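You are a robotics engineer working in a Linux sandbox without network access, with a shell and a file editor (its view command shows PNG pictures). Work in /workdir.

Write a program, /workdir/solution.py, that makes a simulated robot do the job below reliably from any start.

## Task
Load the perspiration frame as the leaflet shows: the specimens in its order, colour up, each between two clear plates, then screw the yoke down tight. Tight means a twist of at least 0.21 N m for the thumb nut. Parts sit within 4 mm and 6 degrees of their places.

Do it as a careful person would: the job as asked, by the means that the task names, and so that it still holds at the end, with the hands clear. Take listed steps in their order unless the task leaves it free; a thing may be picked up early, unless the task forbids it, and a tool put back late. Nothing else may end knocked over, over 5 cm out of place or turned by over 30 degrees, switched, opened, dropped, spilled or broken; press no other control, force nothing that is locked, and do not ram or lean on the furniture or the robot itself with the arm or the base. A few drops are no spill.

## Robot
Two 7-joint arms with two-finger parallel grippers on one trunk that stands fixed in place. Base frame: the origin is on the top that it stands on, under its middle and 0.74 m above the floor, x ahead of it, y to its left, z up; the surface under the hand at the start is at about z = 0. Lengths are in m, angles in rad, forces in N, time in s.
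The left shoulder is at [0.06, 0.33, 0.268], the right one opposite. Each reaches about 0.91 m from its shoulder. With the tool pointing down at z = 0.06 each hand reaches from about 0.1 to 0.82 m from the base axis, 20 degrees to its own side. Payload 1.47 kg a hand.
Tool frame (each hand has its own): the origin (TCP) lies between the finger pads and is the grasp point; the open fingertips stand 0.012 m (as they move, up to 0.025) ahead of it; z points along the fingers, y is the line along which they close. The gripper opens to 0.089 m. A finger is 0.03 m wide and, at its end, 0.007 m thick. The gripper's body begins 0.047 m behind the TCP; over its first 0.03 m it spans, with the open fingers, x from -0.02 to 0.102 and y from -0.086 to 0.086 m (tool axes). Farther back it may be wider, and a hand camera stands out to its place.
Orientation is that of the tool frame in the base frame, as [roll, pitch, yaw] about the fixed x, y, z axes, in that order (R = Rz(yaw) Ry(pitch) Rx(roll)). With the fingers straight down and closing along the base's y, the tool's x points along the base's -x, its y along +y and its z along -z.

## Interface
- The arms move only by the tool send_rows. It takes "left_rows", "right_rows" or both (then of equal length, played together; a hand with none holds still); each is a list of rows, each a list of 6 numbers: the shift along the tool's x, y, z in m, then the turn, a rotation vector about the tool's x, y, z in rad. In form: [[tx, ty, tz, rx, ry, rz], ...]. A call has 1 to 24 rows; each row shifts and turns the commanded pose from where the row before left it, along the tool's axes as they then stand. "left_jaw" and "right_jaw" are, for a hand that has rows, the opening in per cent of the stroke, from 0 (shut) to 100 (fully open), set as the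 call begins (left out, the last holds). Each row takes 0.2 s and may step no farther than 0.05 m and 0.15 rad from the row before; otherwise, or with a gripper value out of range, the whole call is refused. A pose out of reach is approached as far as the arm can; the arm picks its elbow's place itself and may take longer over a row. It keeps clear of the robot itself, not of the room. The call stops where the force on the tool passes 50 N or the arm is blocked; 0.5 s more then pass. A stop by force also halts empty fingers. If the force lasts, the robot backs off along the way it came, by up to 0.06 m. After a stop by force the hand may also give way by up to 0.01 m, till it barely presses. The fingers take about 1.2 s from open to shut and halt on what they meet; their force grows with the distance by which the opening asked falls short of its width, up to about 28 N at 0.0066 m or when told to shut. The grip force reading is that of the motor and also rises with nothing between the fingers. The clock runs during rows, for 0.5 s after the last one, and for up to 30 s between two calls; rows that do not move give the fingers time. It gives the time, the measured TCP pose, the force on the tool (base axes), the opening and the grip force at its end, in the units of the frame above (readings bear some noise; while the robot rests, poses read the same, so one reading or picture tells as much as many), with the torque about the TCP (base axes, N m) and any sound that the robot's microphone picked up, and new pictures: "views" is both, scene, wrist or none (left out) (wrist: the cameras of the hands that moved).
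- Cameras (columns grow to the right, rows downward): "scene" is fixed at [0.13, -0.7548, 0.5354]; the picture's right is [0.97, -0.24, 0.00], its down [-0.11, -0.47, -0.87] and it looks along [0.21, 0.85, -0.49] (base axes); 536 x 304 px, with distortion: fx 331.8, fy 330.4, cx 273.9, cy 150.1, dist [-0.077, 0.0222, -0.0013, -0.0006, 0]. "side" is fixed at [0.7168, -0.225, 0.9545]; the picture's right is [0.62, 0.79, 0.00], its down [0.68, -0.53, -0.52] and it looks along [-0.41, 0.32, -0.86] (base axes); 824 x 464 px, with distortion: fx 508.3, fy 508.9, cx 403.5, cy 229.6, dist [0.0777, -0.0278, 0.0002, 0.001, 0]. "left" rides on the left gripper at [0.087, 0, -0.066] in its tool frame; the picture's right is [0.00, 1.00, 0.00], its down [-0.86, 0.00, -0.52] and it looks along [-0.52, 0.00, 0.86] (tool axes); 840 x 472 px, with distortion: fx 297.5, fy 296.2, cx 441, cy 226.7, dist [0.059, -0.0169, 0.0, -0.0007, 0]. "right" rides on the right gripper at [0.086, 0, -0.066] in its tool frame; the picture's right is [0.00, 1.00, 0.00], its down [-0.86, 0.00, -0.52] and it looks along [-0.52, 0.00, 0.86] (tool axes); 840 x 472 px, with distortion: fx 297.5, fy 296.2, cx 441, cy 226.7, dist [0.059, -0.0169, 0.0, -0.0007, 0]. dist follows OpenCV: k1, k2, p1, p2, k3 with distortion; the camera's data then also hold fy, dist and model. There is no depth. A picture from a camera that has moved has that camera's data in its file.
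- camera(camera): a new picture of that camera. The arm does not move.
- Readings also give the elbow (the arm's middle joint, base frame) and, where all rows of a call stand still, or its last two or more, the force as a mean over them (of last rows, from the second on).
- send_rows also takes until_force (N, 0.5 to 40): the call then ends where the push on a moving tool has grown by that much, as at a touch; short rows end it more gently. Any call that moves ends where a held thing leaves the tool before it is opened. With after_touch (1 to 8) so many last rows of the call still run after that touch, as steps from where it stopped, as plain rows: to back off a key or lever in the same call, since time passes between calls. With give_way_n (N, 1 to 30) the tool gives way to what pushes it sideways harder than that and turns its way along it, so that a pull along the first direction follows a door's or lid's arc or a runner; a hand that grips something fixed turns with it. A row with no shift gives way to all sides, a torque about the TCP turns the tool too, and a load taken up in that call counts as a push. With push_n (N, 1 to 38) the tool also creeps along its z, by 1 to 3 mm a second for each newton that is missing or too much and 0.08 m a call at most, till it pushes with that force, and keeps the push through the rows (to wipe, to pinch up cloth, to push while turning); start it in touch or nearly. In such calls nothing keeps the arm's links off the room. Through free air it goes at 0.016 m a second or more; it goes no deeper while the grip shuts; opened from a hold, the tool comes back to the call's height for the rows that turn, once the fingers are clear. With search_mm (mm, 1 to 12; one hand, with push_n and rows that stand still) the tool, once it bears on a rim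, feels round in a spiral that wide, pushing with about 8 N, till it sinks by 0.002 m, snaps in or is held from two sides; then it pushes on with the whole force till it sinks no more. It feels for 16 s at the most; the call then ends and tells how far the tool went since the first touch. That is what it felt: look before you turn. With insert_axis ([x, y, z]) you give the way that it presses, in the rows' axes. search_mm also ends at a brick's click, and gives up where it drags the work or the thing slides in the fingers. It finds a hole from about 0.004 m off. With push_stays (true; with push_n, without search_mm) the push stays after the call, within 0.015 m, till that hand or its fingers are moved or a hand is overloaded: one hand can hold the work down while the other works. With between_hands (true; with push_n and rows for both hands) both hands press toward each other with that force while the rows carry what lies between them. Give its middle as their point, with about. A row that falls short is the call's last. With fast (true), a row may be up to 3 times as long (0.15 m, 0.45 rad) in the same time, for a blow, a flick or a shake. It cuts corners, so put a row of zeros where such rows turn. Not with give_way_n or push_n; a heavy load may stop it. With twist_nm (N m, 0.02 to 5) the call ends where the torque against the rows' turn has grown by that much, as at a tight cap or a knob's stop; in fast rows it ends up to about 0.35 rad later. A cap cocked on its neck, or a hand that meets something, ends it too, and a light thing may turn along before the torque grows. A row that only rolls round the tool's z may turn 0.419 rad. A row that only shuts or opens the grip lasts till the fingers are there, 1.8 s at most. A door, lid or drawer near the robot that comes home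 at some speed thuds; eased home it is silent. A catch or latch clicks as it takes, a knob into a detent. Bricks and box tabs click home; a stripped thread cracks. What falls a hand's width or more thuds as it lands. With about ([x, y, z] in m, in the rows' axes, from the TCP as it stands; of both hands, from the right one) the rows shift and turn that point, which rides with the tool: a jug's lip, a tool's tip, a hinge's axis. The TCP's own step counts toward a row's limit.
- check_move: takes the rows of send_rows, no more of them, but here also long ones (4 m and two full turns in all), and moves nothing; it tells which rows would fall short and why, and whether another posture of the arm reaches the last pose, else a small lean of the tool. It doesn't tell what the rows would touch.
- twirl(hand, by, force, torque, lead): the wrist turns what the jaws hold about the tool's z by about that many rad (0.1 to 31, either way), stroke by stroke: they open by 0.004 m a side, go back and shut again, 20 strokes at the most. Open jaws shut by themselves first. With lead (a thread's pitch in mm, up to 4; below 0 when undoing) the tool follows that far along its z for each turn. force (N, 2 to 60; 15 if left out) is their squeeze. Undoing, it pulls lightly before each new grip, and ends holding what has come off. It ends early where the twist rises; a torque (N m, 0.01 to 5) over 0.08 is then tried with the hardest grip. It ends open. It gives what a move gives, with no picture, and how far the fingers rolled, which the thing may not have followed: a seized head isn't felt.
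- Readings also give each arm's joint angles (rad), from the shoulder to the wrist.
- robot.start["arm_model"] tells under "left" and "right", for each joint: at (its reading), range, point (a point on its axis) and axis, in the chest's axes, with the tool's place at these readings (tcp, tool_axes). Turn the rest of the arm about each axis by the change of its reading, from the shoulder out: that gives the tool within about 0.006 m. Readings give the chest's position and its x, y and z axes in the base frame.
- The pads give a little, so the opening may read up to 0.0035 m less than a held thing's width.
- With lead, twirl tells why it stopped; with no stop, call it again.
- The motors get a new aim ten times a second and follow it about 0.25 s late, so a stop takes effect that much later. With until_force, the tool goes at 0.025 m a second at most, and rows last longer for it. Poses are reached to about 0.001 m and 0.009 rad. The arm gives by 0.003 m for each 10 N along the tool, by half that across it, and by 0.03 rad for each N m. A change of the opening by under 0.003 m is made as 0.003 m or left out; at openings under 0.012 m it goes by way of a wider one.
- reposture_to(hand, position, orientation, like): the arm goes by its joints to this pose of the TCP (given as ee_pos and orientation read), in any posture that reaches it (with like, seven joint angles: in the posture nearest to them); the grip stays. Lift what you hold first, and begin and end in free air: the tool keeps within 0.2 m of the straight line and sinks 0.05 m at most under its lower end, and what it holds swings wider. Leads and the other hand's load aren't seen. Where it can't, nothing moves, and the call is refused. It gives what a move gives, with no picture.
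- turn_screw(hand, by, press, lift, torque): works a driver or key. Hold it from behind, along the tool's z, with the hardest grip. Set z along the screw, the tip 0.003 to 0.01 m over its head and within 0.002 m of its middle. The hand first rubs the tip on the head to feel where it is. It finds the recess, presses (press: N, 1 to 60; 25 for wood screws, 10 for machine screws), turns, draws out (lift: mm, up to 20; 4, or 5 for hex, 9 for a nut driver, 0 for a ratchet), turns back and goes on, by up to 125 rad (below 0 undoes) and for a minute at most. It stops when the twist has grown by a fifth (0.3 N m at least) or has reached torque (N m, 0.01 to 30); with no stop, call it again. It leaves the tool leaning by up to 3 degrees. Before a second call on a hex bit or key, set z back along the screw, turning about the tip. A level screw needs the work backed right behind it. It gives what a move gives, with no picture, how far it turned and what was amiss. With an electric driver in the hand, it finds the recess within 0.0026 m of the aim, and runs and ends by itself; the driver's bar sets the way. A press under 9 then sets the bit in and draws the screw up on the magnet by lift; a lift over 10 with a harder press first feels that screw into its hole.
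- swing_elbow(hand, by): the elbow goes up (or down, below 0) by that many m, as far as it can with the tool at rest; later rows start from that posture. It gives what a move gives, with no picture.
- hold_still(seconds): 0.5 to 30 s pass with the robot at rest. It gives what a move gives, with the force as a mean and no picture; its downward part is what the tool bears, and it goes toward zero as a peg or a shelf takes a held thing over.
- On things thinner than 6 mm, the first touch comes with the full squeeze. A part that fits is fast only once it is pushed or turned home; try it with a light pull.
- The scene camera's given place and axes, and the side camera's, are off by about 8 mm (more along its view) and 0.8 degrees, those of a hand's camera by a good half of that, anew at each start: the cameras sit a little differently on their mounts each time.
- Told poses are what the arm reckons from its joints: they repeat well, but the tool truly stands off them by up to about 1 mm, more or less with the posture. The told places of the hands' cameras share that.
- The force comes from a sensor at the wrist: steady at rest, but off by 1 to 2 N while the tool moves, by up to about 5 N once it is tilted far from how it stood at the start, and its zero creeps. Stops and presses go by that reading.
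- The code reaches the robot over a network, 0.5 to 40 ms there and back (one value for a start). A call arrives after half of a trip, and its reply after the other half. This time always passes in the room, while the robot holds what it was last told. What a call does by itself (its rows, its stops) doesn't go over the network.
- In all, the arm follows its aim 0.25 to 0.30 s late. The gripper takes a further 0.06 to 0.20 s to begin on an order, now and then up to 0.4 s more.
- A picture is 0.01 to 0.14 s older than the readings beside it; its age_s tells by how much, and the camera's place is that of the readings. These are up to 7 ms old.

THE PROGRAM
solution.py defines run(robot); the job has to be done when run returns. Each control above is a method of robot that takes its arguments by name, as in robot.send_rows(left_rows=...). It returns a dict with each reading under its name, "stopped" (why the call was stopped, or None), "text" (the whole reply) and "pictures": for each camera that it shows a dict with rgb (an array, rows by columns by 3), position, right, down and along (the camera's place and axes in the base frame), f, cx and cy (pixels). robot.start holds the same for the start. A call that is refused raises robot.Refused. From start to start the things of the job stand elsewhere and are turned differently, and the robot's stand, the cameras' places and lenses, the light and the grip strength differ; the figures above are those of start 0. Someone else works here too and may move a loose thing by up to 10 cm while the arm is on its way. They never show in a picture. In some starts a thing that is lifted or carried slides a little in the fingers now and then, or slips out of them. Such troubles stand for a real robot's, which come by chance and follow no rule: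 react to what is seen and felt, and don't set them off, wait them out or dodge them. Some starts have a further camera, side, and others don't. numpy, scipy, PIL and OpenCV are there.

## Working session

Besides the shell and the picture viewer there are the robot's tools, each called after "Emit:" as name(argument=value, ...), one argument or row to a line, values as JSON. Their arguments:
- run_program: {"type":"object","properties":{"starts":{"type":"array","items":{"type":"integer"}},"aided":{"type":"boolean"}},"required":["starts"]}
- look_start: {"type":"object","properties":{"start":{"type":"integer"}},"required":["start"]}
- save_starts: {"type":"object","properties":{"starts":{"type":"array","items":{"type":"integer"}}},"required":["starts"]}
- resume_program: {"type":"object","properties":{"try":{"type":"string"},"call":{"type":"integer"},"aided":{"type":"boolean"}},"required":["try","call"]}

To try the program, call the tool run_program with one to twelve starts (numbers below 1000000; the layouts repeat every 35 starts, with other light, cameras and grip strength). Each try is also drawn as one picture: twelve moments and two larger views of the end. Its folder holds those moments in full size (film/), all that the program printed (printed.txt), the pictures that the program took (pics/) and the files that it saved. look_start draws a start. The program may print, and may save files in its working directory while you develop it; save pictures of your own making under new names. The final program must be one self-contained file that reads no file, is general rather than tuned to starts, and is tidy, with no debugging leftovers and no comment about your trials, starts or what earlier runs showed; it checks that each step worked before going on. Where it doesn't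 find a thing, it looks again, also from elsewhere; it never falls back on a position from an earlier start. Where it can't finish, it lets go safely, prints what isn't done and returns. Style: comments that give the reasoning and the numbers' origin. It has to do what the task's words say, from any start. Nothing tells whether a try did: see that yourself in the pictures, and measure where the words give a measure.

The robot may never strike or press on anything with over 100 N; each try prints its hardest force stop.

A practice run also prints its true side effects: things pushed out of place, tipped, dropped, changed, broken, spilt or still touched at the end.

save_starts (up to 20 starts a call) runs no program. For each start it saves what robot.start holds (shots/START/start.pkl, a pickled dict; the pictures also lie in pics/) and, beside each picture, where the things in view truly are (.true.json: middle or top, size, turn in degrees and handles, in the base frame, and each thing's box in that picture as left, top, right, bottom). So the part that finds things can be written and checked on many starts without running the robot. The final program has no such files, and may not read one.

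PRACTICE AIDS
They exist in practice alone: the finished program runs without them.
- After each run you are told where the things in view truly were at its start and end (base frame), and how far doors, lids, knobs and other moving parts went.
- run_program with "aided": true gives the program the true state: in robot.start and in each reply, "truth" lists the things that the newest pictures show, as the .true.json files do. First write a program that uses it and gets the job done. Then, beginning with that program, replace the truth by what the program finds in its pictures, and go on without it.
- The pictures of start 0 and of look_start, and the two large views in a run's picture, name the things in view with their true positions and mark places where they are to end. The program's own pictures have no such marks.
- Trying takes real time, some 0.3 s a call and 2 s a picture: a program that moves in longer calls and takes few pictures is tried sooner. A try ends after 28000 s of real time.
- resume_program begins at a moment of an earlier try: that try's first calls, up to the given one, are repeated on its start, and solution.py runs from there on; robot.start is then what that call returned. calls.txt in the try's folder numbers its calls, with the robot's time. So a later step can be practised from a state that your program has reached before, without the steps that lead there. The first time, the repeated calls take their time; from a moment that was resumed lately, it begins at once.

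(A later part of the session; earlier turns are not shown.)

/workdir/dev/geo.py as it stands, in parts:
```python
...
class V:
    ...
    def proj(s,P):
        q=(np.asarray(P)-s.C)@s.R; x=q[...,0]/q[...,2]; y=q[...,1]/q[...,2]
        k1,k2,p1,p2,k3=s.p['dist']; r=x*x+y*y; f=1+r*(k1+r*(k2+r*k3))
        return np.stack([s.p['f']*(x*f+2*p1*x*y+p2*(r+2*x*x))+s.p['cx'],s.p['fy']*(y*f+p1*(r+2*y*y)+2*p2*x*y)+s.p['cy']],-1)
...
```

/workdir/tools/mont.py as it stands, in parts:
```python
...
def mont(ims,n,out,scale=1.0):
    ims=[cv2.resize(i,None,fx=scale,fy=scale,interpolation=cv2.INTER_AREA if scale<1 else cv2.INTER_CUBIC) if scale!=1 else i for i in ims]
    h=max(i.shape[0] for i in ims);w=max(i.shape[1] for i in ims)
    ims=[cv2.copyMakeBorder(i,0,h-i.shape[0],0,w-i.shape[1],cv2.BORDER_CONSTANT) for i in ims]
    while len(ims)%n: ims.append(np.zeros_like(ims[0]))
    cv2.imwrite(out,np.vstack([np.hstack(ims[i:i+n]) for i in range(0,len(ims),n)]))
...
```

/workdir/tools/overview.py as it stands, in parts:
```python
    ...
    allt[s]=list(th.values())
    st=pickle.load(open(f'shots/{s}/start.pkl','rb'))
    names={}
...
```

```bash
cd /workdir; ls; ls dev runs; cat dev/p1_core.py
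```

```text
dev
pics
runs
shots
solution.py
start0
tools
view
dev:
ex1.py
ex2.py
ex3.py
ex4.py
ex5.py
ex6.py
geo.py
geo1.py
geo2.py
geo3.py
hook.py
lib0.py
p1_core.py

runs:
003_start0
004_start0
005_start0
006_start0
007_start0
008_start0
008_start10
008_start19
008_start22
008_start24
008_start26
008_start3
008_start4
008_start7
008_start9
"""Load a perspiration frame as its leaflet shows and screw the yoke down.

The hand cameras find the parts and read the leaflet. Each part is pinched across its width,
measured again in the fingers just above the frame, and lowered until it is felt to seat.
Lengths are in m, angles in rad, forces in N; poses are 4 x 4 matrices in the base frame.
"""
import itertools
from dataclasses import dataclass

import cv2
import numpy as np
from scipy.optimize import least_squares
from scipy.spatial.transform import Rotation

# ----------------------------------------------------------------------------------------------
# The kit's dimensions. A part's origin is the middle of its underside, its x runs along it.
# ----------------------------------------------------------------------------------------------
RACK_TOP = 0.012                       # rails on which plates and specimens wait
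STUD_X, STUD_TOP = 0.0625, 0.090       # the two studs; a plate has 1 mm of play at each
LEAFLET_WIDTH, LEAFLET_DEPTH, LEAFLET_HEIGHT = 0.42, 0.193, 0.265

# The robot's figures, from its data sheet.
STROKE = 0.0889
ROW_STEP, ROW_TURN, MAX_ROWS = 0.045, 0.135, 24     # a tenth under the limits of a row
STILL = [0.0] * 6
TRAVEL_Z = 0.14                        # fingertips and load then pass 25 mm over the studs


class Trouble(Exception):
    """A step that could not be done."""


# ----------------------------------------------------------------------------------------------
# Poses
# ----------------------------------------------------------------------------------------------
def rotation(vector):
    return cv2.Rodrigues(np.asarray(vector, float))[0]


def rotation_vector(matrix):
    return Rotation.from_matrix(matrix).as_rotvec()


def make_pose(position=(0, 0, 0), matrix=None):
    pose = np.eye(4)
    pose[:3, 3] = position
    if matrix is not None:
        pose[:3, :3] = matrix
    return pose


def flat_pose(x, y, z, yaw):
    return make_pose((x, y, z), rotation((0, 0, yaw)))


def nudge(change):
    """The pose of a small shift (first three numbers) and turn (last three)."""
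    return make_pose(change[:3], rotation(change[3:6]))


def inverse(pose):
    return make_pose(-pose[:3, :3].T @ pose[:3, 3], pose[:3, :3].T)


def apply(pose, points):
    return np.asarray(points) @ pose[:3, :3].T + pose[:3, 3]


def shifted(pose, x=0.0, y=0.0, z=0.0):
    return make_pose(pose[:3, 3] + (x, y, z), pose[:3, :3])


def at_height(pose, z):
    return shifted(pose, z=z - pose[2, 3])


def heading(pose):
    """The yaw of a part, or of a hand (the way its camera faces), read from the y axis."""
    return np.arctan2(-pose[0, 1], pose[1, 1])


def wrap(angle):
    return (angle + np.pi) % (2 * np.pi) - np.pi


FINGERS_DOWN = make_pose(matrix=np.diag([-1.0, 1.0, -1.0]))


def hand_pose(x, y, z, yaw, lean=0.0):
    """Fingers down, the camera facing along yaw; a lean swings the fingertips that way."""
    return flat_pose(x, y, z, yaw) @ nudge((0, 0, 0, 0, -lean, 0)) @ FINGERS_DOWN


def between(start, end, step, turn):
    """Poses at even steps along the straight way from start (left out) to end."""
    shift = end[:3, 3] - start[:3, 3]
    swing = rotation_vector(start[:3, :3].T @ end[:3, :3])
    count = max(1, int(np.ceil(max(np.linalg.norm(shift) / step, np.linalg.norm(swing) / turn))))
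    return [make_pose(start[:3, 3] + shift * k, start[:3, :3] @ rotation(swing * k))
            for k in np.arange(1, count + 1) / count]


def subdivide(start, poses, step, turn):
    return [p for a, b in zip([start] + poses, poses) for p in between(a, b, step, turn)]


def as_rows(start, poses):
    steps = [inverse(a) @ b for a, b in zip([start] + poses, poses)]
    return [s[:3, 3].tolist() + rotation_vector(s[:3, :3]).tolist() for s in steps]


def fingertip(gap):
    """How far the fingertips stand ahead of the TCP. They ride on 55 mm links, which gives
    the data sheet's 12 mm when open and its 25 mm at the most."""
    across = 0.0355 - (STROKE - gap) / 2
    return np.sqrt(0.055 ** 2 - across ** 2) - 0.030


# ----------------------------------------------------------------------------------------------
# One arm: its readings, its kinematics and its plain moves
# ----------------------------------------------------------------------------------------------
class Arm:
    def __init__(self, robot, readings, side):
        self.robot, self.readings, self.side = robot, readings, side
        self.outward = 1 if side == "left" else -1
        model = robot.start["arm_model"][side]
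        chest = make_pose(robot.start["chest position"], np.array(robot.start["chest axes"]).T)
        self.points = apply(chest, model["point"])
        self.axes = np.array(model["axis"]) @ chest[:3, :3].T
        self.axes /= np.linalg.norm(self.axes, axis=1, keepdims=True)
        self.zero = np.array(model["at"])
        self.tool = chest @ make_pose(model["tcp"], np.array(model["tool_axes"]).T)
        self.low, self.high = np.array(model["range"]).T
        self.shoulder = self.points[0]
        self.mount_error = np.zeros(6)    # of the camera, in its own axes; found by calibrating
        self.mounts = []                  # the camera's told place on the tool, each picture
        self.calibrated = False

    @property
    def pose(self):
        turn = Rotation.from_euler("xyz", self.readings[self.side + "_orientation"])
        return make_pose(self.readings[self.side + "_ee_pos"], turn.as_matrix())

    @property
    def joints(self):
        return np.array(self.readings[self.side + "_joint angles"])

    @property
    def gap(self):
        return self.readings[self.side + "_finger_gap"]

    @property
    def force(self):
        return np.array(self.readings[self.side + "_ft_force"])

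    def polar(self, point):
        """Distance and bearing of a point from the shoulder's upright axis."""
        x, y = point[:2] - self.shoulder[:2]
        return np.hypot(x, y), np.arctan2(y, x)

    def around(self, radius, bearing):
        return self.shoulder[:2] + radius * np.array([np.cos(bearing), np.sin(bearing)])

    def forward(self, joints):
        """The joints' points and axes, and the tool's pose, at these joint angles."""
        turn, shift = np.eye(3), np.zeros(3)
        points, axes = np.empty((7, 3)), np.empty((7, 3))
        for i, angle in enumerate(joints - self.zero):
            points[i], axes[i] = turn @ self.points[i] + shift, turn @ self.axes[i]
            turn = turn @ rotation(self.axes[i] * angle)
            shift = points[i] - turn @ self.points[i]
        return points, axes, make_pose(shift, turn) @ self.tool

    def solve(self, pose, joints, rounds=12, locked=None):
        """Joint angles near the given ones that reach the pose (damped least squares), or None.
        The joints' ranges are left for the caller to judge."""
        joints = np.array(joints, float)
        for _ in range(rounds):
            points, axes, tool = self.forward(joints)
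            miss = np.r_[pose[:3, 3] - tool[:3, 3],
                         0.3 * rotation_vector(pose[:3, :3] @ tool[:3, :3].T)]
            if np.linalg.norm(miss) < 0.001:
                return joints
            jacobian = np.vstack([np.cross(axes, tool[:3, 3] - points).T, 0.3 * axes.T])
            if locked is not None:
                jacobian[:, locked] = 0
            step = jacobian.T @ np.linalg.solve(jacobian @ jacobian.T + 1e-4 * np.eye(6), miss)
            joints += step / max(1.0, np.abs(step).max() / 0.4)
        return None

    def follow(self, joints, poses):
        """The postures that the arm takes along a string of poses, or None."""
        postures = []
        for pose in subdivide(self.forward(joints)[2], poses, 0.04, 0.3):
            joints = self.solve(pose, joints)
            if joints is None:
                return None
            postures.append(joints)
        return postures

    def slack(self, joints):
        """How far the joint nearest to an end of its range is from it."""
        return min((joints - self.low).min(), (self.high - joints).min())

    def postures(self, pose):
        """Postures that reach a pose: wrist plain or turned over (which lets the hand come
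        close to its own column), and the elbow upright or swung to either side."""
        radius, bearing = self.polar(pose[:3, 3])
        stretch = np.interp(radius, (0.2, 0.7), (0.0, 1.0))
        found = []
        for over, swing in itertools.product((0, 1, -1), (0.0, 0.5, -0.5, 1.1, -1.1)):
            seed = np.array([-self.outward * bearing - swing * (1 - stretch) / 2,
                             -0.6 + 1.8 * stretch, swing, 2.8 - 2.2 * stretch,
                             2.4 * over, -0.9 if over else 0.9, 0.0])
            points, axes, tool = self.forward(seed)
            seed[6] = wrap(heading(pose) - heading(tool)) * np.sign(axes[6, 2])
            joints = self.solve(pose, seed, rounds=30, locked=2)
            if joints is None:
                continue
            joints[[0, 4, 6]] = wrap(joints[[0, 4, 6]])
            if self.slack(joints) > 0.08 and all(np.abs(joints - f).max() > 0.1 for f in found):
                found.append(joints)
        return found

    def balls(self, joints, gap):
        """Balls (x, y, z, radius) that cover the links, and those that cover the hand."""
        points, axes, tool = self.forward(joints)
        elbow, wrist, flange = points[3], points[4], points[6]
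        forearm = wrist - 0.26 * axes[4] * np.sign(axes[4] @ (wrist - elbow))
        chain = [((self.shoulder + points[2]) / 2, 0.07), (points[2], 0.07), (elbow, 0.075),
                 (forearm, 0.06), ((2 * forearm + wrist) / 3, 0.055),
                 ((forearm + 2 * wrist) / 3, 0.055), (wrist, 0.07),
                 (flange - 0.08 * tool[:3, 2], 0.05), (flange, 0.045)]
        hand = [(0, 0, -0.11, 0.05), (0, 0, -0.07, 0.035), (0.087, 0, -0.074, 0.024),
                (0.062, 0, -0.105, 0.022), (-0.052, 0, -0.09, 0.025)]
        for side in (1, -1):
            hand += [(0, side * (gap / 2 + 0.006), 0.004, 0.017),
                     (0, side * (gap / 2 + 0.014), -0.03, 0.022),
                     (0, side * (gap / 2 + 0.016), -0.06, 0.026)]
        hand = np.array(hand)
        return (np.array([np.r_[p, r] for p, r in chain]),
                np.c_[apply(tool, hand[:, :3]), hand[:, 3]])

    def call(self, control, **arguments):
        """Give an order, keep its readings and return why it stopped, if it did."""
        reply = getattr(self.robot, control)(**arguments)
        self.readings.update(reply)
        return reply["stopped"]

    def send(self, rows, gap=None, **options):
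        if gap is not None:
            options[self.side + "_jaw"] = float(np.clip(100 * gap / STROKE, 0, 100))
        for first in range(0, len(rows), MAX_ROWS):
            options[self.side + "_rows"] = rows[first:first + MAX_ROWS]
            stopped = self.call("send_rows", **options)
            if stopped:
                return stopped
        return None

    def move(self, poses, step=ROW_STEP, **options):
        """Go straight from pose to pose. The arm follows 0.3 s late and pictures are up to
        0.14 s old, so two still rows end the move."""
        rows = as_rows(self.pose, subdivide(self.pose, poses, step, ROW_TURN))
        return self.send(rows + [STILL] * 2, **options)

    def set_gap(self, gap):
        return self.send([STILL], gap=gap)

    def accepts(self, poses):
        """Whether the robot's own check finds the whole way in reach and clear of itself."""
        rows = as_rows(self.pose, poses)
        reply = self.robot.check_move(**{self.side + "_rows": rows})
        return "fall short" not in reply["text"]


# ----------------------------------------------------------------------------------------------
# Finding ways that keep clear of the room
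# ----------------------------------------------------------------------------------------------
def rod_clearance(balls, start, end, radius):
    start, along = np.asarray(start, float), np.subtract(end, start)
    share = np.clip((balls[:, :3] - start) @ along / (along @ along), 0, 1)
    distance = np.linalg.norm(balls[:, :3] - start - share[:, None] * along, axis=1)
    return (distance - balls[:, 3] - radius).min()


class Pilot:
    """Plans the arms' ways. The robot keeps clear of itself, but knows nothing of the room."""

    def __init__(self, robot):
        self.robot = robot
        readings = dict(robot.start)
        self.arms = [Arm(robot, readings, side) for side in ("left", "right")]
        self.leaflet = None     # origin in the middle of its foot edge, x pointing behind it
        self.frame = None

    def other(self, arm):
        return self.arms[arm is self.arms[0]]

    def room_clearance(self, links, hand):
        """The least distance of the arm from the top, the leaflet and the wall behind that."""
        least = (links[:, 2] - links[:, 3]).min()
        if self.leaflet is not None:
            balls = np.vstack([links, hand])
            x, y, z = apply(inverse(self.leaflet), balls[:, :3]).T
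            slant = np.hypot(LEAFLET_DEPTH, LEAFLET_HEIGHT)
            before = (z * LEAFLET_DEPTH - x * LEAFLET_HEIGHT) / slant
            outside = np.maximum.reduce([before, z - LEAFLET_HEIGHT, x - LEAFLET_DEPTH, -x])
            beside = np.abs(y) - LEAFLET_WIDTH / 2
            wedge = np.hypot(np.maximum(outside, 0), np.maximum(beside, 0))
            wall = LEAFLET_DEPTH + 0.04 - x
            least = min(least, (wedge - balls[:, 3]).min(), (wall - balls[:, 3])[1:].min())
        return least

    def own_clearance(self, arm, joints, links, hand):
        """A rough measure of the room that the robot's own check will find: from the arm's
        column, the mast between the arms and the other arm."""
        column = rod_clearance(hand, np.r_[arm.shoulder[:2], 0], arm.shoulder, 0.066)
        folded = np.linalg.norm(links[6, :3] - arm.shoulder) - 0.138
        balls = np.vstack([links, hand])
        mast = rod_clearance(balls, (0, 0, 0), (-0.1, 0, 0.9), 0.05)
        other = self.other(arm).shoulder
        return min(column, folded, mast, rod_clearance(balls, np.r_[other[:2], 0], other, 0.07))

    def judge(self, arm, postures, gap):
        """What it costs to go through these postures; infinite if they won't do."""
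        if postures is None:
            return np.inf
        slack = min(arm.slack(q) for q in postures)
        if slack < -0.15:       # a little may be made up for by the robot's choice of elbow
            return np.inf
        room = own = np.inf
        for joints in postures:
            links, hand = arm.balls(joints, gap)
            room = min(room, self.room_clearance(links, hand))
            own = min(own, self.own_clearance(arm, joints, links, hand))
        if room < 0.002 or own < -0.02:
            return np.inf
        travel = np.abs(np.diff(postures, axis=0)).sum()
        return (0.1 * travel + 4 * max(0, 0.4 - slack) + 60 * max(0, 0.025 - room)
                + 100 * max(0, 0.01 - own))

    def routes(self, arm, goal):
        """Ways to a goal: low or over the leaflet, straight or round the shoulder, and with
        the wrist turning either way."""
        start = arm.pose
        turn = wrap(heading(goal) - heading(start))
        (r0, a0), (r1, a1) = arm.polar(start[:3, 3]), arm.polar(goal[:3, 3])
        upright = [rotation((0, 0, -heading(p))) @ p[:3, :3] for p in (start, goal)]
        tilt = rotation_vector(upright[0].T @ upright[1])
        for floor in (TRAVEL_Z, 0.22, 0.34):
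            z0, z1 = max(floor, start[2, 3]), max(floor, goal[2, 3])
            for swing, bent in itertools.product((turn, turn - np.copysign(2 * np.pi, turn)),
                                                 (False, True)):
                route = [at_height(start, z0)]
                for k in np.arange(1, 7) / 6:
                    place = start[:2, 3] + k * (goal[:2, 3] - start[:2, 3])
                    if bent:
                        radius = max(r0 + k * (r1 - r0), 0.24 if k < 1 else 0)
                        place = arm.around(radius, a0 + k * (a1 - a0))
                    matrix = (rotation((0, 0, heading(start) + k * swing)) @ upright[0]
                              @ rotation(k * tilt))
                    route.append(make_pose(np.r_[place, z0 + k * (z1 - z0)], matrix))
                yield floor, route + [goal]

    def by_rows(self, arm, options, gap):
        """Reach the first pose of the best option without a change of posture."""
        ranked = []
        for index, poses in enumerate(options):
            lowest = np.inf
            for floor, route in self.routes(arm, poses[0]):
                if floor > lowest:
                    break
                cost = self.judge(arm, arm.follow(arm.joints, route + poses[1:]), gap)
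                if cost < np.inf:
                    ranked.append((cost + 0.05 * index, index, route))
                if cost < 1.5:
                    lowest = floor
        for _, index, route in sorted(ranked, key=lambda entry: entry[0])[:6]:
            if arm.accepts(route + options[index][1:]):
                return index, route
        return None, None

    def stages(self, arm, pose):
        """Free places near the arm's column, where it can change its posture."""
        bearing = arm.polar(pose[:3, 3])[1]
        for aside in (0.0, 0.5, -0.5, 1.0, -1.0):
            place = arm.around(0.27, bearing + aside)
            yield hand_pose(*place, 0.23, heading(pose) + aside)

    def new_postures(self, arm, options, gap):
        """Postures at a stage from which an option can be done, the best first."""
        ranked = []
        for index, poses in enumerate(options):
            for joints in arm.postures(poses[-1]):
                for number, stage in enumerate(self.stages(arm, poses[0])):
                    lift = at_height(poses[0], max(poses[0][2, 3], TRAVEL_Z))
                    back = arm.follow(joints, poses[::-1] + [lift, stage])
                    cost = self.judge(arm, back, gap)
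                    if cost < np.inf:
                        ranked.append((cost + 0.05 * index + 0.3 * number, stage, back[-1]))
                        break
        return sorted(ranked, key=lambda entry: entry[0])

    def change_posture(self, arm, stage, joints, gap):
        """Swing by the joints to a posture at a stage, from a stage, if that is clear."""
        near = [[s] for s in self.stages(arm, make_pose(stage[:3, 3], arm.pose[:3, :3]))]
        _, route = self.by_rows(arm, near[:3], gap)
        if route is None:
            route = [at_height(arm.pose, max(arm.pose[2, 3], 0.23))]
        self.run(arm, route)
        swing = np.linspace(arm.joints, joints, 12)
        if min(self.room_clearance(*arm.balls(q, gap)) for q in swing) < 0.01:
            return False
        angles = Rotation.from_matrix(stage[:3, :3]).as_euler("xyz")
        try:
            stopped = arm.call("reposture_to", hand=arm.side, position=stage[:3, 3].tolist(),
                               orientation=angles.tolist(), like=joints.tolist())
        except self.robot.Refused:
            return False
        if stopped:
            raise Trouble(stopped)
        return True

    @staticmethod
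    def run(arm, route, **options):
        stopped = arm.move(route, **options)
        if stopped:
            raise Trouble(stopped)

    def go(self, arm, options, gap=None):
        """Bring the hand to the first pose of one of the options (each a list of poses), such
        that the rest can follow in straight lines. Returns which option it took."""
        width = arm.gap if gap is None else gap
        index, route = self.by_rows(arm, options, width)
        if route is None:
            for _, stage, joints in self.new_postures(arm, options, width)[:5]:
                if self.change_posture(arm, stage, joints, width):
                    index, route = self.by_rows(arm, options, width)
                    if route is not None:
                        break
        if route is None:
            raise Trouble(f"the {arm.side} hand finds no way there")
        self.run(arm, route, gap=gap)
        return index

    def park(self, arm):
        """Take an arm off to its own side, as far as the room allows."""
        radius, bearing = arm.polar(arm.pose[:3, 3])
        facing = heading(arm.pose) - bearing
        for aside, z in itertools.product((1.2, 0.8, 0.4, 0.0), (0.2, 0.34)):
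            goal = arm.outward * aside
            if abs(bearing - goal) < 0.1 and radius < 0.35 and arm.pose[2, 3] > 0.19:
                return
            place = arm.around(0.28, goal)
            options = [[hand_pose(*place, z, facing + goal + turn)] for turn in (0, 0.8, -0.8)]
            _, route = self.by_rows(arm, options, arm.gap)
            if route is not None:
                self.run(arm, route)
                return
```

```bash
cd /workdir; cat dev/hook.py dev/ex6.py; cat dev/geo.py; cat shots/0/pics/*side*.true.json | head -c 6000
```

```text
# ---- development logging
import pickle, time
class Spy:
    def __init__(s, robot):
        s.r=robot; s.start=robot.start; s.Refused=robot.Refused; s.log=[]; s.tag=''; s.n=0; s.count={}; s.truth=robot.start.get('truth'); s.state={}
        s.note(robot.start)
    def note(s,rep):
        if rep.get('truth'): s.truth=rep['truth']
        s.state.update({k:v for k,v in rep.items() if k not in('pictures','arm_model','text','truth')})
        for cam,p in rep.get('pictures',{}).items():
            k=s.count[cam]=s.count.get(cam,-1)+1
            s.log.append(dict({a:b for a,b in p.items() if a!='rgb'},cam=cam,k=k,n=s.n,tag=s.tag,state=dict(s.state),truth=rep.get('truth')))
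    def __getattr__(s,name):
        def f(**k):
            s.n+=1
            rep=getattr(s.r,name)(**k); s.note(rep)
            if rep['stopped'] and 'as much as was asked' not in rep['stopped']: print('  [%d] %s stopped: %s'%(s.n,name,rep['stopped']))
            if name=='reposture_to': print('  [%d] reposture'%s.n,k['hand'],np.round(k['like'],2),rep[k['hand']+'_joint angles'])
            if name=='check_move' and 'short' in rep['text']: print('  [%d] check:'%s.n,rep['text'][:200])
            for l in rep['text'].split('\n'):
                if any(w in l.split(':')[0] for w in('sound','hear','micro')): print('  [%d]'%s.n,l)
            return rep
        return f
    def save(s): pickle.dump(s.log,open('log.pkl','wb'))

MOUNT=make_pose((0.0864,0,-0.066),np.array([[0,-0.8558,-0.5173],[1,0,0],[0,-0.5173,0.8558]]))
def eye_pose(x,y,z,yaw,lean):
    p=hand_pose(0,0,0,yaw,lean); return shifted(p,*(np.array([x,y,z])-p[:3,:3]@MOUNT[:3,3]))
def run(robot):
    robot=Spy(robot); P=Pilot(robot); t=time.time()
    for arm in sorted(P.arms,key=lambda a:a.outward*a.pose[1,3]):
        P.run(arm,[at_height(arm.pose,0.37)])
        P.go(arm,[[eye_pose(0.27,arm.outward*0.22,0.44,arm.outward*0.25,-0.35)]])
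    for arm in P.arms:
        for lean in(-0.35,0,0.35):
            P.go(arm,[[eye_pose(0.27,arm.outward*0.22,0.44,arm.outward*0.25,lean)]])
            robot.tag='survey'; robot.camera(camera=arm.side)
    print(time.time()-t,[a.joints for a in P.arms])
    robot.save()
import numpy as np, cv2, pickle
from scipy.spatial.transform import Rotation as Rot
from scipy.optimize import least_squares
class V:
    def __init__(s,p):
        s.p=p; s.rgb=p['rgb']; s.g=cv2.cvtColor(s.rgb,cv2.COLOR_RGB2GRAY).astype(np.float32)
        s.C0=np.array(p['position']); R=np.array([p['right'],p['down'],p['along']]).T
        u,_,vt=np.linalg.svd(R); s.R0=u@vt; s.set(np.zeros(6))
    def set(s,d):
        s.C=s.C0+s.R0@d[:3]; s.R=s.R0@Rot.from_rotvec(d[3:6]).as_matrix()
    def proj(s,P):
        q=(np.asarray(P)-s.C)@s.R; x=q[...,0]/q[...,2]; y=q[...,1]/q[...,2]
        k1,k2,p1,p2,k3=s.p['dist']; r=x*x+y*y; f=1+r*(k1+r*(k2+r*k3))
        return np.stack([s.p['f']*(x*f+2*p1*x*y+p2*(r+2*x*x))+s.p['cx'],s.p['fy']*(y*f+p1*(r+2*y*y)+2*p2*x*y)+s.p['cy']],-1)
    def ray(s,uv):
        K=np.array([[s.p['f'],0,s.p['cx']],[0,s.p['fy'],s.p['cy']],[0,0,1]])
        q=cv2.undistortPoints(np.array(uv,float).reshape(-1,1,2),K,np.array(s.p['dist'],float)).reshape(-1,2)
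        d=np.c_[q,np.ones(len(q))]@s.R.T; return d/np.linalg.norm(d,axis=1)[:,None]
    def hit(s,uv,z):
        d=s.ray(uv); return s.C+d*((z-s.C[2])/d[:,2])[:,None]
def place(P,x):
    c,s=np.cos(x[2]),np.sin(x[2]); return np.asarray(P)@np.array([[c,s,0],[-s,c,0],[0,0,1]])+[x[0],x[1],0]
def rect(a,b,z,step=0.004):
    P=[];N=[]
    for sg in(1,-1):
        for t in np.arange(-a/2+step,a/2-step/2,step): P.append([t,sg*b/2,z]);N.append([0,sg,0])
        for t in np.arange(-b/2+step,b/2-step/2,step): P.append([sg*a/2,t,z]);N.append([sg,0,0])
    return np.array(P),np.array(N,float)
def search(v,P,N,reach,img=None,sign=-1):
    img=v.g if img is None else img
    uv=v.proj(P); T=np.cross([0,0,1],N); t=v.proj(P+1e-4*T)-uv; t/=np.linalg.norm(t,axis=1)[:,None]
    n=np.c_[t[:,1],-t[:,0]]; n*=np.sign(((v.proj(P+1e-4*N)-uv)*n).sum(1))[:,None]
    s=np.arange(-reach-1,reach+1.01,0.25); pr=0
    for k in(-1.5,0,1.5):
        m=(uv[:,None]+s[None,:,None]*n[:,None]+k*t[:,None]).astype(np.float32)
        pr=pr+cv2.remap(img,m[...,0],m[...,1],cv2.INTER_CUBIC,borderMode=cv2.BORDER_REPLICATE)/3
    g=sign*(pr[:,8:]-pr[:,:-8]); s=s[4:-4]; i=g.argmax(1); st=g.max(1)
    i=np.clip(i,1,len(s)-2); k=np.arange(len(i)); a,b,c=g[k,i-1],g[k,i],g[k,i+1]
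    o=s[i]+0.25*np.clip(0.5*(a-c)/(a-2*b+c-1e-9),-1,1)
    ok=(uv[:,0]>8)&(uv[:,0]<832)&(uv[:,1]>8)&(uv[:,1]<464)&(st>15)
    return uv+o[:,None]*n,n,ok
{"time_s": 0.0, "things": [{"name": "frame base", "centre": [0.297, 0.099, 0.045], "size": [0.17, 0.09, 0.09], "yaw": -125.0, "tilt": 0, "foot_top_z": [0.0, 0.09], "box": [361, 222, 442, 270]}, {"name": "acrylic plate", "centre": [0.26, 0.269, 0.015], "size": [0.115, 0.058, 0.005], "yaw": 20.0, "tilt": 0, "foot_top_z": [0.012, 0.017], "box": [422, 176, 479, 215]}, {"name": "webbing specimen", "centre": [0.263, -0.204, 0.013], "size": [0.1, 0.04, 0.002], "yaw": -1.0, "tilt": 0, "foot_top_z": [0.012, 0.015], "box": [246, 294, 290, 345]}, {"name": "acrylic plate", "centre": [0.228, 0.354, 0.015], "size": [0.115, 0.058, 0.005], "yaw": 20.0, "tilt": 0, "foot_top_z": [0.012, 0.017], "box": [442, 152, 495, 188]}, {"name": "webbing specimen", "centre": [0.266, -0.058, 0.013], "size": [0.1, 0.04, 0.002], "yaw": -1.0, "tilt": 0, "foot_top_z": [0.012, 0.015], "box": [310, 255, 353, 302]}, {"name": "acrylic plate", "centre": [0.197, 0.438, 0.015], "size": [0.115, 0.058, 0.005], "yaw": 20.0, "tilt": 0, "foot_top_z": [0.012, 0.017], "box": [459, 126, 513, 160]}, {"name": "webbing specimen", "centre": [0.262, -0.277, 0.013], "size": [0.1, 0.04, 0.002], "yaw": -1.0, "tilt": 0, "foot_top_z": [0.012, 0.015], "box": [212, 314, 256, 368]}, {"name": "acrylic plate", "centre": [0.459, 0.398, 0.015], "size": [0.115, 0.058, 0.005], "yaw": 13.0, "tilt": 0, "foot_top_z": [0.012, 0.017], "box": [525, 202, 586, 248]}, {"name": "webbing specimen", "centre": [0.265, -0.131, 0.013], "size": [0.1, 0.04, 0.002], "yaw": -1.0, "tilt": 0, "foot_top_z": [0.012, 0.015], "box": [279, 276, 323, 322]}, {"name": "acrylic plate", "centre": [0.438, 0.485, 0.015],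 "size": [0.115, 0.058, 0.005], "yaw": 13.0, "tilt": 0, "foot_top_z": [0.012, 0.017], "box": [547, 176, 606, 220]}, {"name": "pressure plate", "centre": [0.479, 0.31, 0.023], "size": [0.115, 0.058, 0.022], "yaw": 13.0, "tilt": 0, "foot_top_z": [0.012, 0.034], "box": [502, 228, 565, 278]}, {"name": "yoke bar", "centre": [0.449, -0.105, 0.004], "size": [0.158, 0.026, 0.008], "yaw": -62.0, "tilt": 0, "foot_top_z": [0.0, 0.008], "box": [339, 324, 389, 407]}, {"name": "thumb nut", "centre": [0.404, -0.258, 0.008], "size": [0.03, 0.03, 0.016], "yaw": 9.0, "tilt": 0, "foot_top_z": [0.0, 0.016], "box": [272, 386, 291, 405]}, {"name": "thumb nut", "centre": [0.443, 0.128, 0.008], "size": [0.03, 0.03, 0.016], "yaw": -60.0, "tilt": 0, "foot_top_z": [0.0, 0.016], "box": [449, 282, 464, 298]}, {"name": "plate rest", "centre": [0.459, 0.398, 0.006], "size": [0.28, 0.078, 0.012], "yaw": -77.0, "tilt": 0, "foot_top_z": [0.0, 0.012], "box": [503, 176, 601, 283]}, {"name": "plate rest", "centre": [0.264, -0.168, 0.006], "size": [0.29, 0.078, 0.012], "yaw": -91.0, "tilt": 0, "foot_top_z": [0.0, 0.012], "box": [207, 258, 357, 371]}]}
```

```bash
cd /workdir; ls runs/008_start4 runs/008_start4/* runs/008_start0/pics; cat runs/008_start4/printed.txt | tail -20; python3 - <<'E'
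import sys; sys.path.insert(0,'tools')
from mont import mont
import cv2,glob
fs=['shots/4/pics/000_scene.png','shots/10/pics/000_scene.png','shots/22/pics/000_scene.png','shots/0/pics/000_scene.png']
print([glob.glob(f'shots/{i}/pics/*.png') for i in (4,10,22)])
E
cat tools/mont.py
```

```text
runs/008_start4/calls.txt
runs/008_start4/film.png
runs/008_start4/printed.txt
runs/008_start4/solution.py

runs/008_start0/pics:
000_left.json
000_left.png
000_right.json
000_right.png
000_scene.json
000_scene.png
000_side.json
000_side.png
014_left.json
014_left.png
018_left.json
018_left.png
021_left.json
021_left.png
025_right.json
025_right.png
028_right.json
028_right.png
032_right.json
032_right.png

runs/008_start4:
calls.txt
film
film.png
pics
printed.txt
solution.py

runs/008_start4/film:
00_0s.png
01_0s.png
02_6s.png
03_6s.png
04_6s.png
05_6s.png
06_11s.png
07_11s.png
08_11s.png
09_11s.png
10_13s.png
11_13s.png

runs/008_start4/pics:
000_left.json
000_left.png
000_right.json
000_right.png
000_scene.json
000_scene.png
000_side.json
000_side.png
011_left.json
011_left.png
  [11] send_rows stopped: stopped in row 6 (left hand): the arm was blocked (forearm on something outside); the commanded pose is now the measured one
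Traceback (most recent call last):
  File "solution.py", line 496, in run
    P.go(arm,[[eye_pose(0.27,arm.outward*0.22,0.44,arm.outward*0.25,lean)]])
    ~~~~^^^^^^^^^^^^^^^^^^^^^^^^^^^^^^^^^^^^^^^^^^^^^^^^^^^^^^^^^^^^^^^^^^^^
  File "solution.py", line 443, in go
    self.run(arm, route, gap=gap)
    ~~~~~~~~^^^^^^^^^^^^^^^^^^^^^
  File "solution.py", line 428, in run
    raise Trouble(stopped)
<run_path>.Trouble: stopped in row 6 (left hand): the arm was blocked (forearm on something outside); the commanded pose is now the measured one
[['shots/4/pics/000_scene.png', 'shots/4/pics/000_left.png', 'shots/4/pics/000_right.png', 'shots/4/pics/000_side.png'], ['shots/10/pics/000_scene.png', 'shots/10/pics/000_left.png', 'shots/10/pics/000_right.png', 'shots/10/pics/000_side.png'], ['shots/22/pics/000_scene.png', 'shots/22/pics/000_left.png', 'shots/22/pics/000_right.png', 'shots/22/pics/000_side.png']]
import sys,cv2,numpy as np
def mont(ims,n,out,scale=1.0):
    ims=[cv2.resize(i,None,fx=scale,fy=scale,interpolation=cv2.INTER_AREA if scale<1 else cv2.INTER_CUBIC) if scale!=1 else i for i in ims]
    h=max(i.shape[0] for i in ims);w=max(i.shape[1] for i in ims)
    ims=[cv2.copyMakeBorder(i,0,h-i.shape[0],0,w-i.shape[1],cv2.BORDER_CONSTANT) for i in ims]
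    while len(ims)%n: ims.append(np.zeros_like(ims[0]))
    cv2.imwrite(out,np.vstack([np.hstack(ims[i:i+n]) for i in range(0,len(ims),n)]))
if __name__=='__main__':
    out,n,scale=sys.argv[1],int(sys.argv[2]),float(sys.argv[3])
    ims=[]
    for f in sys.argv[4:]:
        im=cv2.imread(f); cv2.putText(im,f.split('/')[-1][:-4],(5,18),0,0.6,(0,255,255),2); ims.append(im)
    mont(ims,n,out,scale)
```

```bash
cd /workdir; python3 tools/mont.py view/a.png 2 1.0 shots/4/pics/000_scene.png shots/4/pics/000_side.png shots/4/pics/000_left.png shots/4/pics/000_right.png runs/008_start4/pics/011_left.png runs/008_start4/film/11_13s.png
```

```text
(no output)
```

View /workdir/view/a.png

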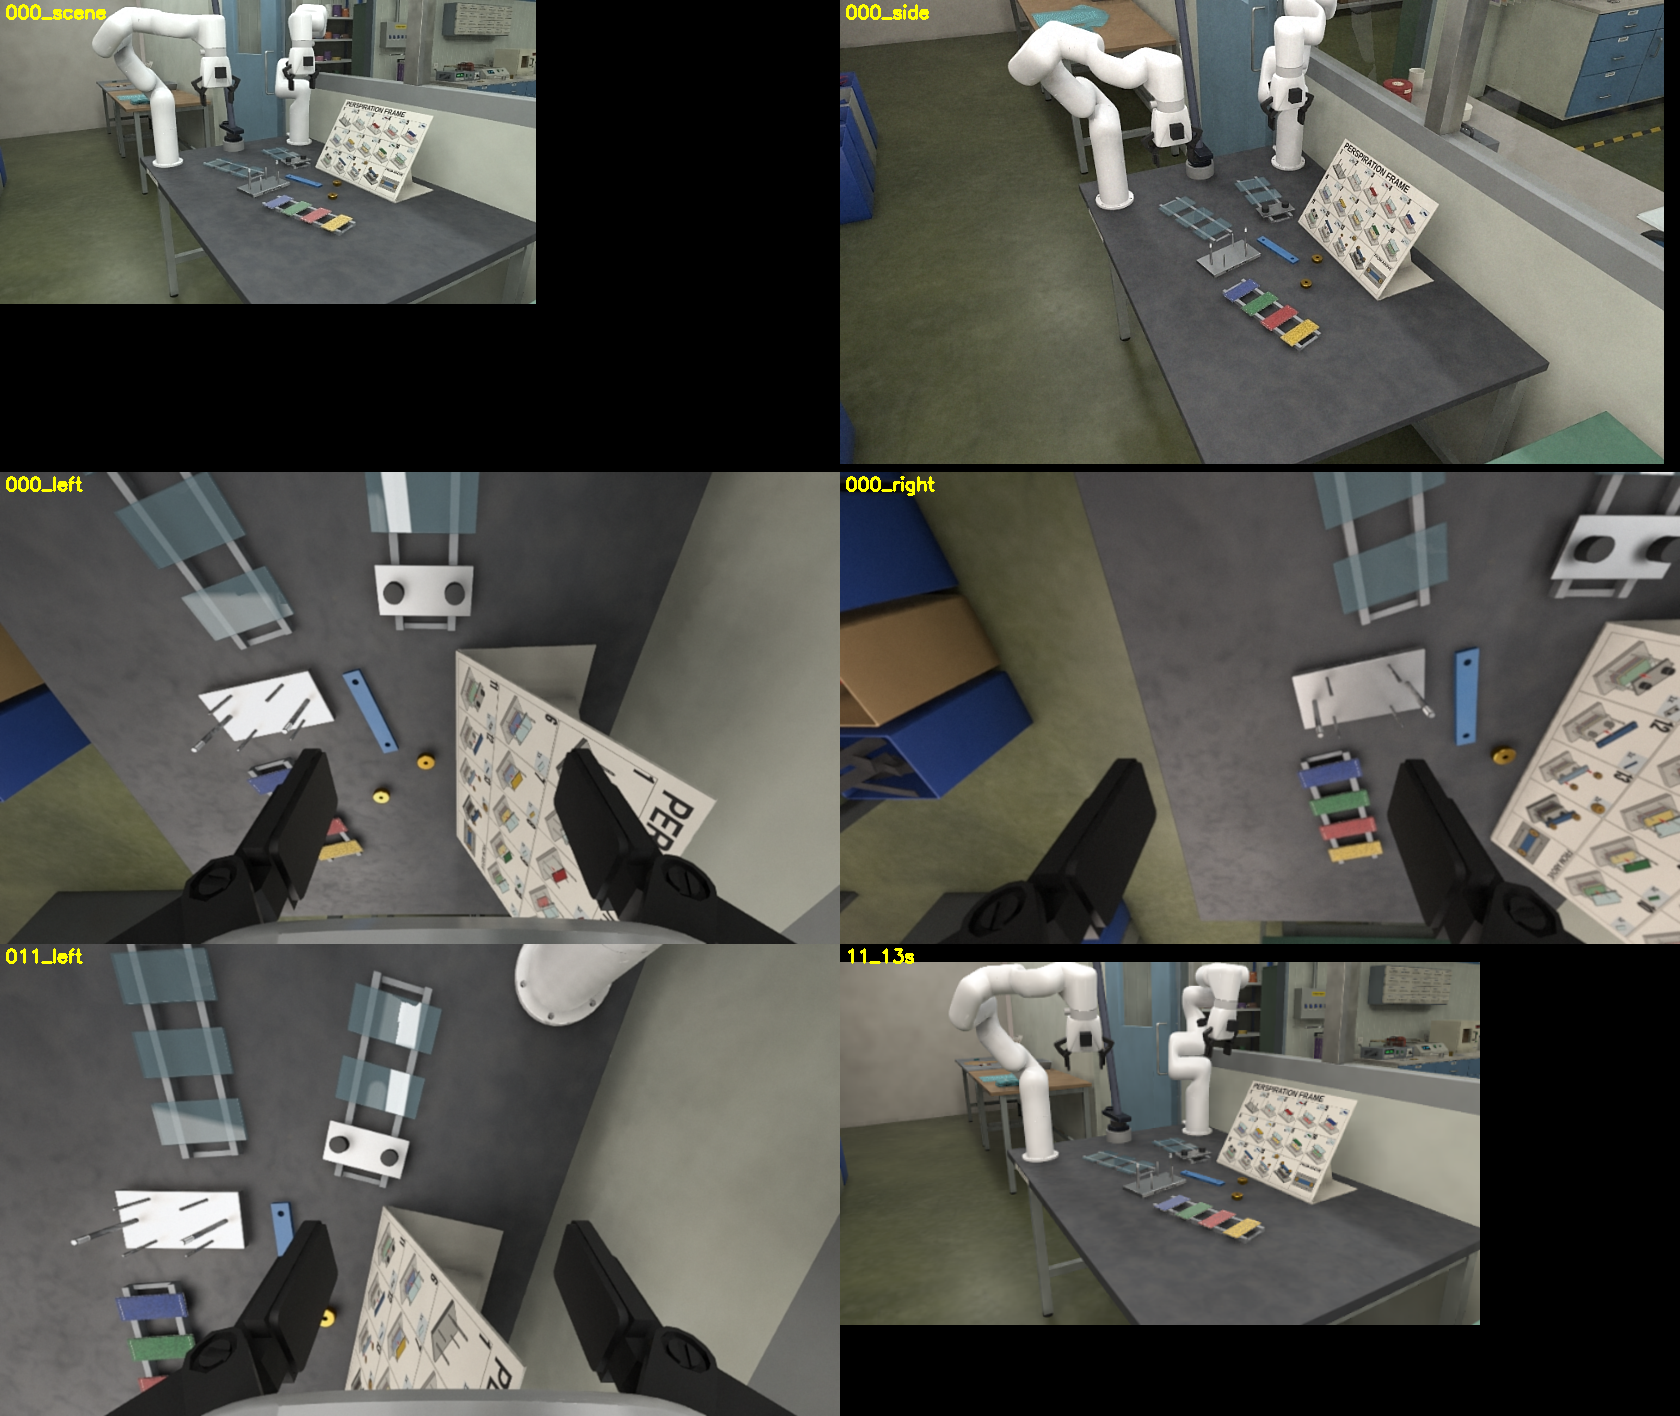

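```bash
cd /workdir; python3 - <<'E'
import sys,pickle,json; sys.path.insert(0,'dev')
from geo import *
import cv2
def ortho(v,x0=-0.1,x1=1.2,y0=-0.9,y1=0.9,r=0.002,z=0):
    X,Y=np.meshgrid(np.arange(x1,x0,-r),np.arange(y1,y0,-r),indexing='ij')
    P=np.stack([X,Y,np.full_like(X,z)],-1); uv=v.proj(P).astype(np.float32)
    q=(P-v.C)@v.R; bad=(q[...,2]<0.05)|(np.hypot(q[...,0],q[...,1])/q[...,2]>1.7)
    uv[bad]=-5
    return cv2.remap(v.rgb,uv[...,0],uv[...,1],cv2.INTER_LINEAR)
T=pickle.load(open('tools/allt.pkl','rb'))
ims=[]
for s,c in[(4,'left'),(10,'left'),(22,'right'),(0,'left')]:
    st=pickle.load(open(f'shots/{s}/start.pkl','rb'))
    o=ortho(V(st['pictures'][c]))[...,::-1].copy()
    for y in np.arange(-0.8,0.81,0.1):
        u=int((0.9-y)/0.002); cv2.line(o,(u,0),(u,8),(0,255,255)); cv2.putText(o,'%.1f'%y,(u-12,22),0,0.4,(0,255,255))
        cv2.line(o,(u,0),(u,650),(0,90,90)) if abs(abs(y)-0.5)<.01 else 0
    for x in np.arange(0,1.2,0.1):
        u=int((1.2-x)/0.002); cv2.putText(o,'-%.1f'%x,(0,u+4),0,0.4,(0,255,255))
    ims.append(o)
    print(s,[t for t in T[s] if 'leaf' in t['name']])
sys.path.insert(0,'tools'); from mont import mont
mont(ims,2,'view/a.png')
E
```

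```text
4 []
10 [{'name': 'leaflet', 'centre': [0.578, 0.3, 0.133], 'size': [0.42, 0.193, 0.265], 'yaw': -1.0, 'tilt': 0, 'foot_top_z': [0.0, 0.265], 'box': [457, 76, 884, 469]}]
22 [{'name': 'leaflet', 'centre': [0.382, -0.306, 0.133], 'size': [0.42, 0.193, 0.265], 'yaw': -178.0, 'tilt': 0, 'foot_top_z': [0.0, 0.265], 'box': [-6, -2, 154, 322]}]
0 []
```

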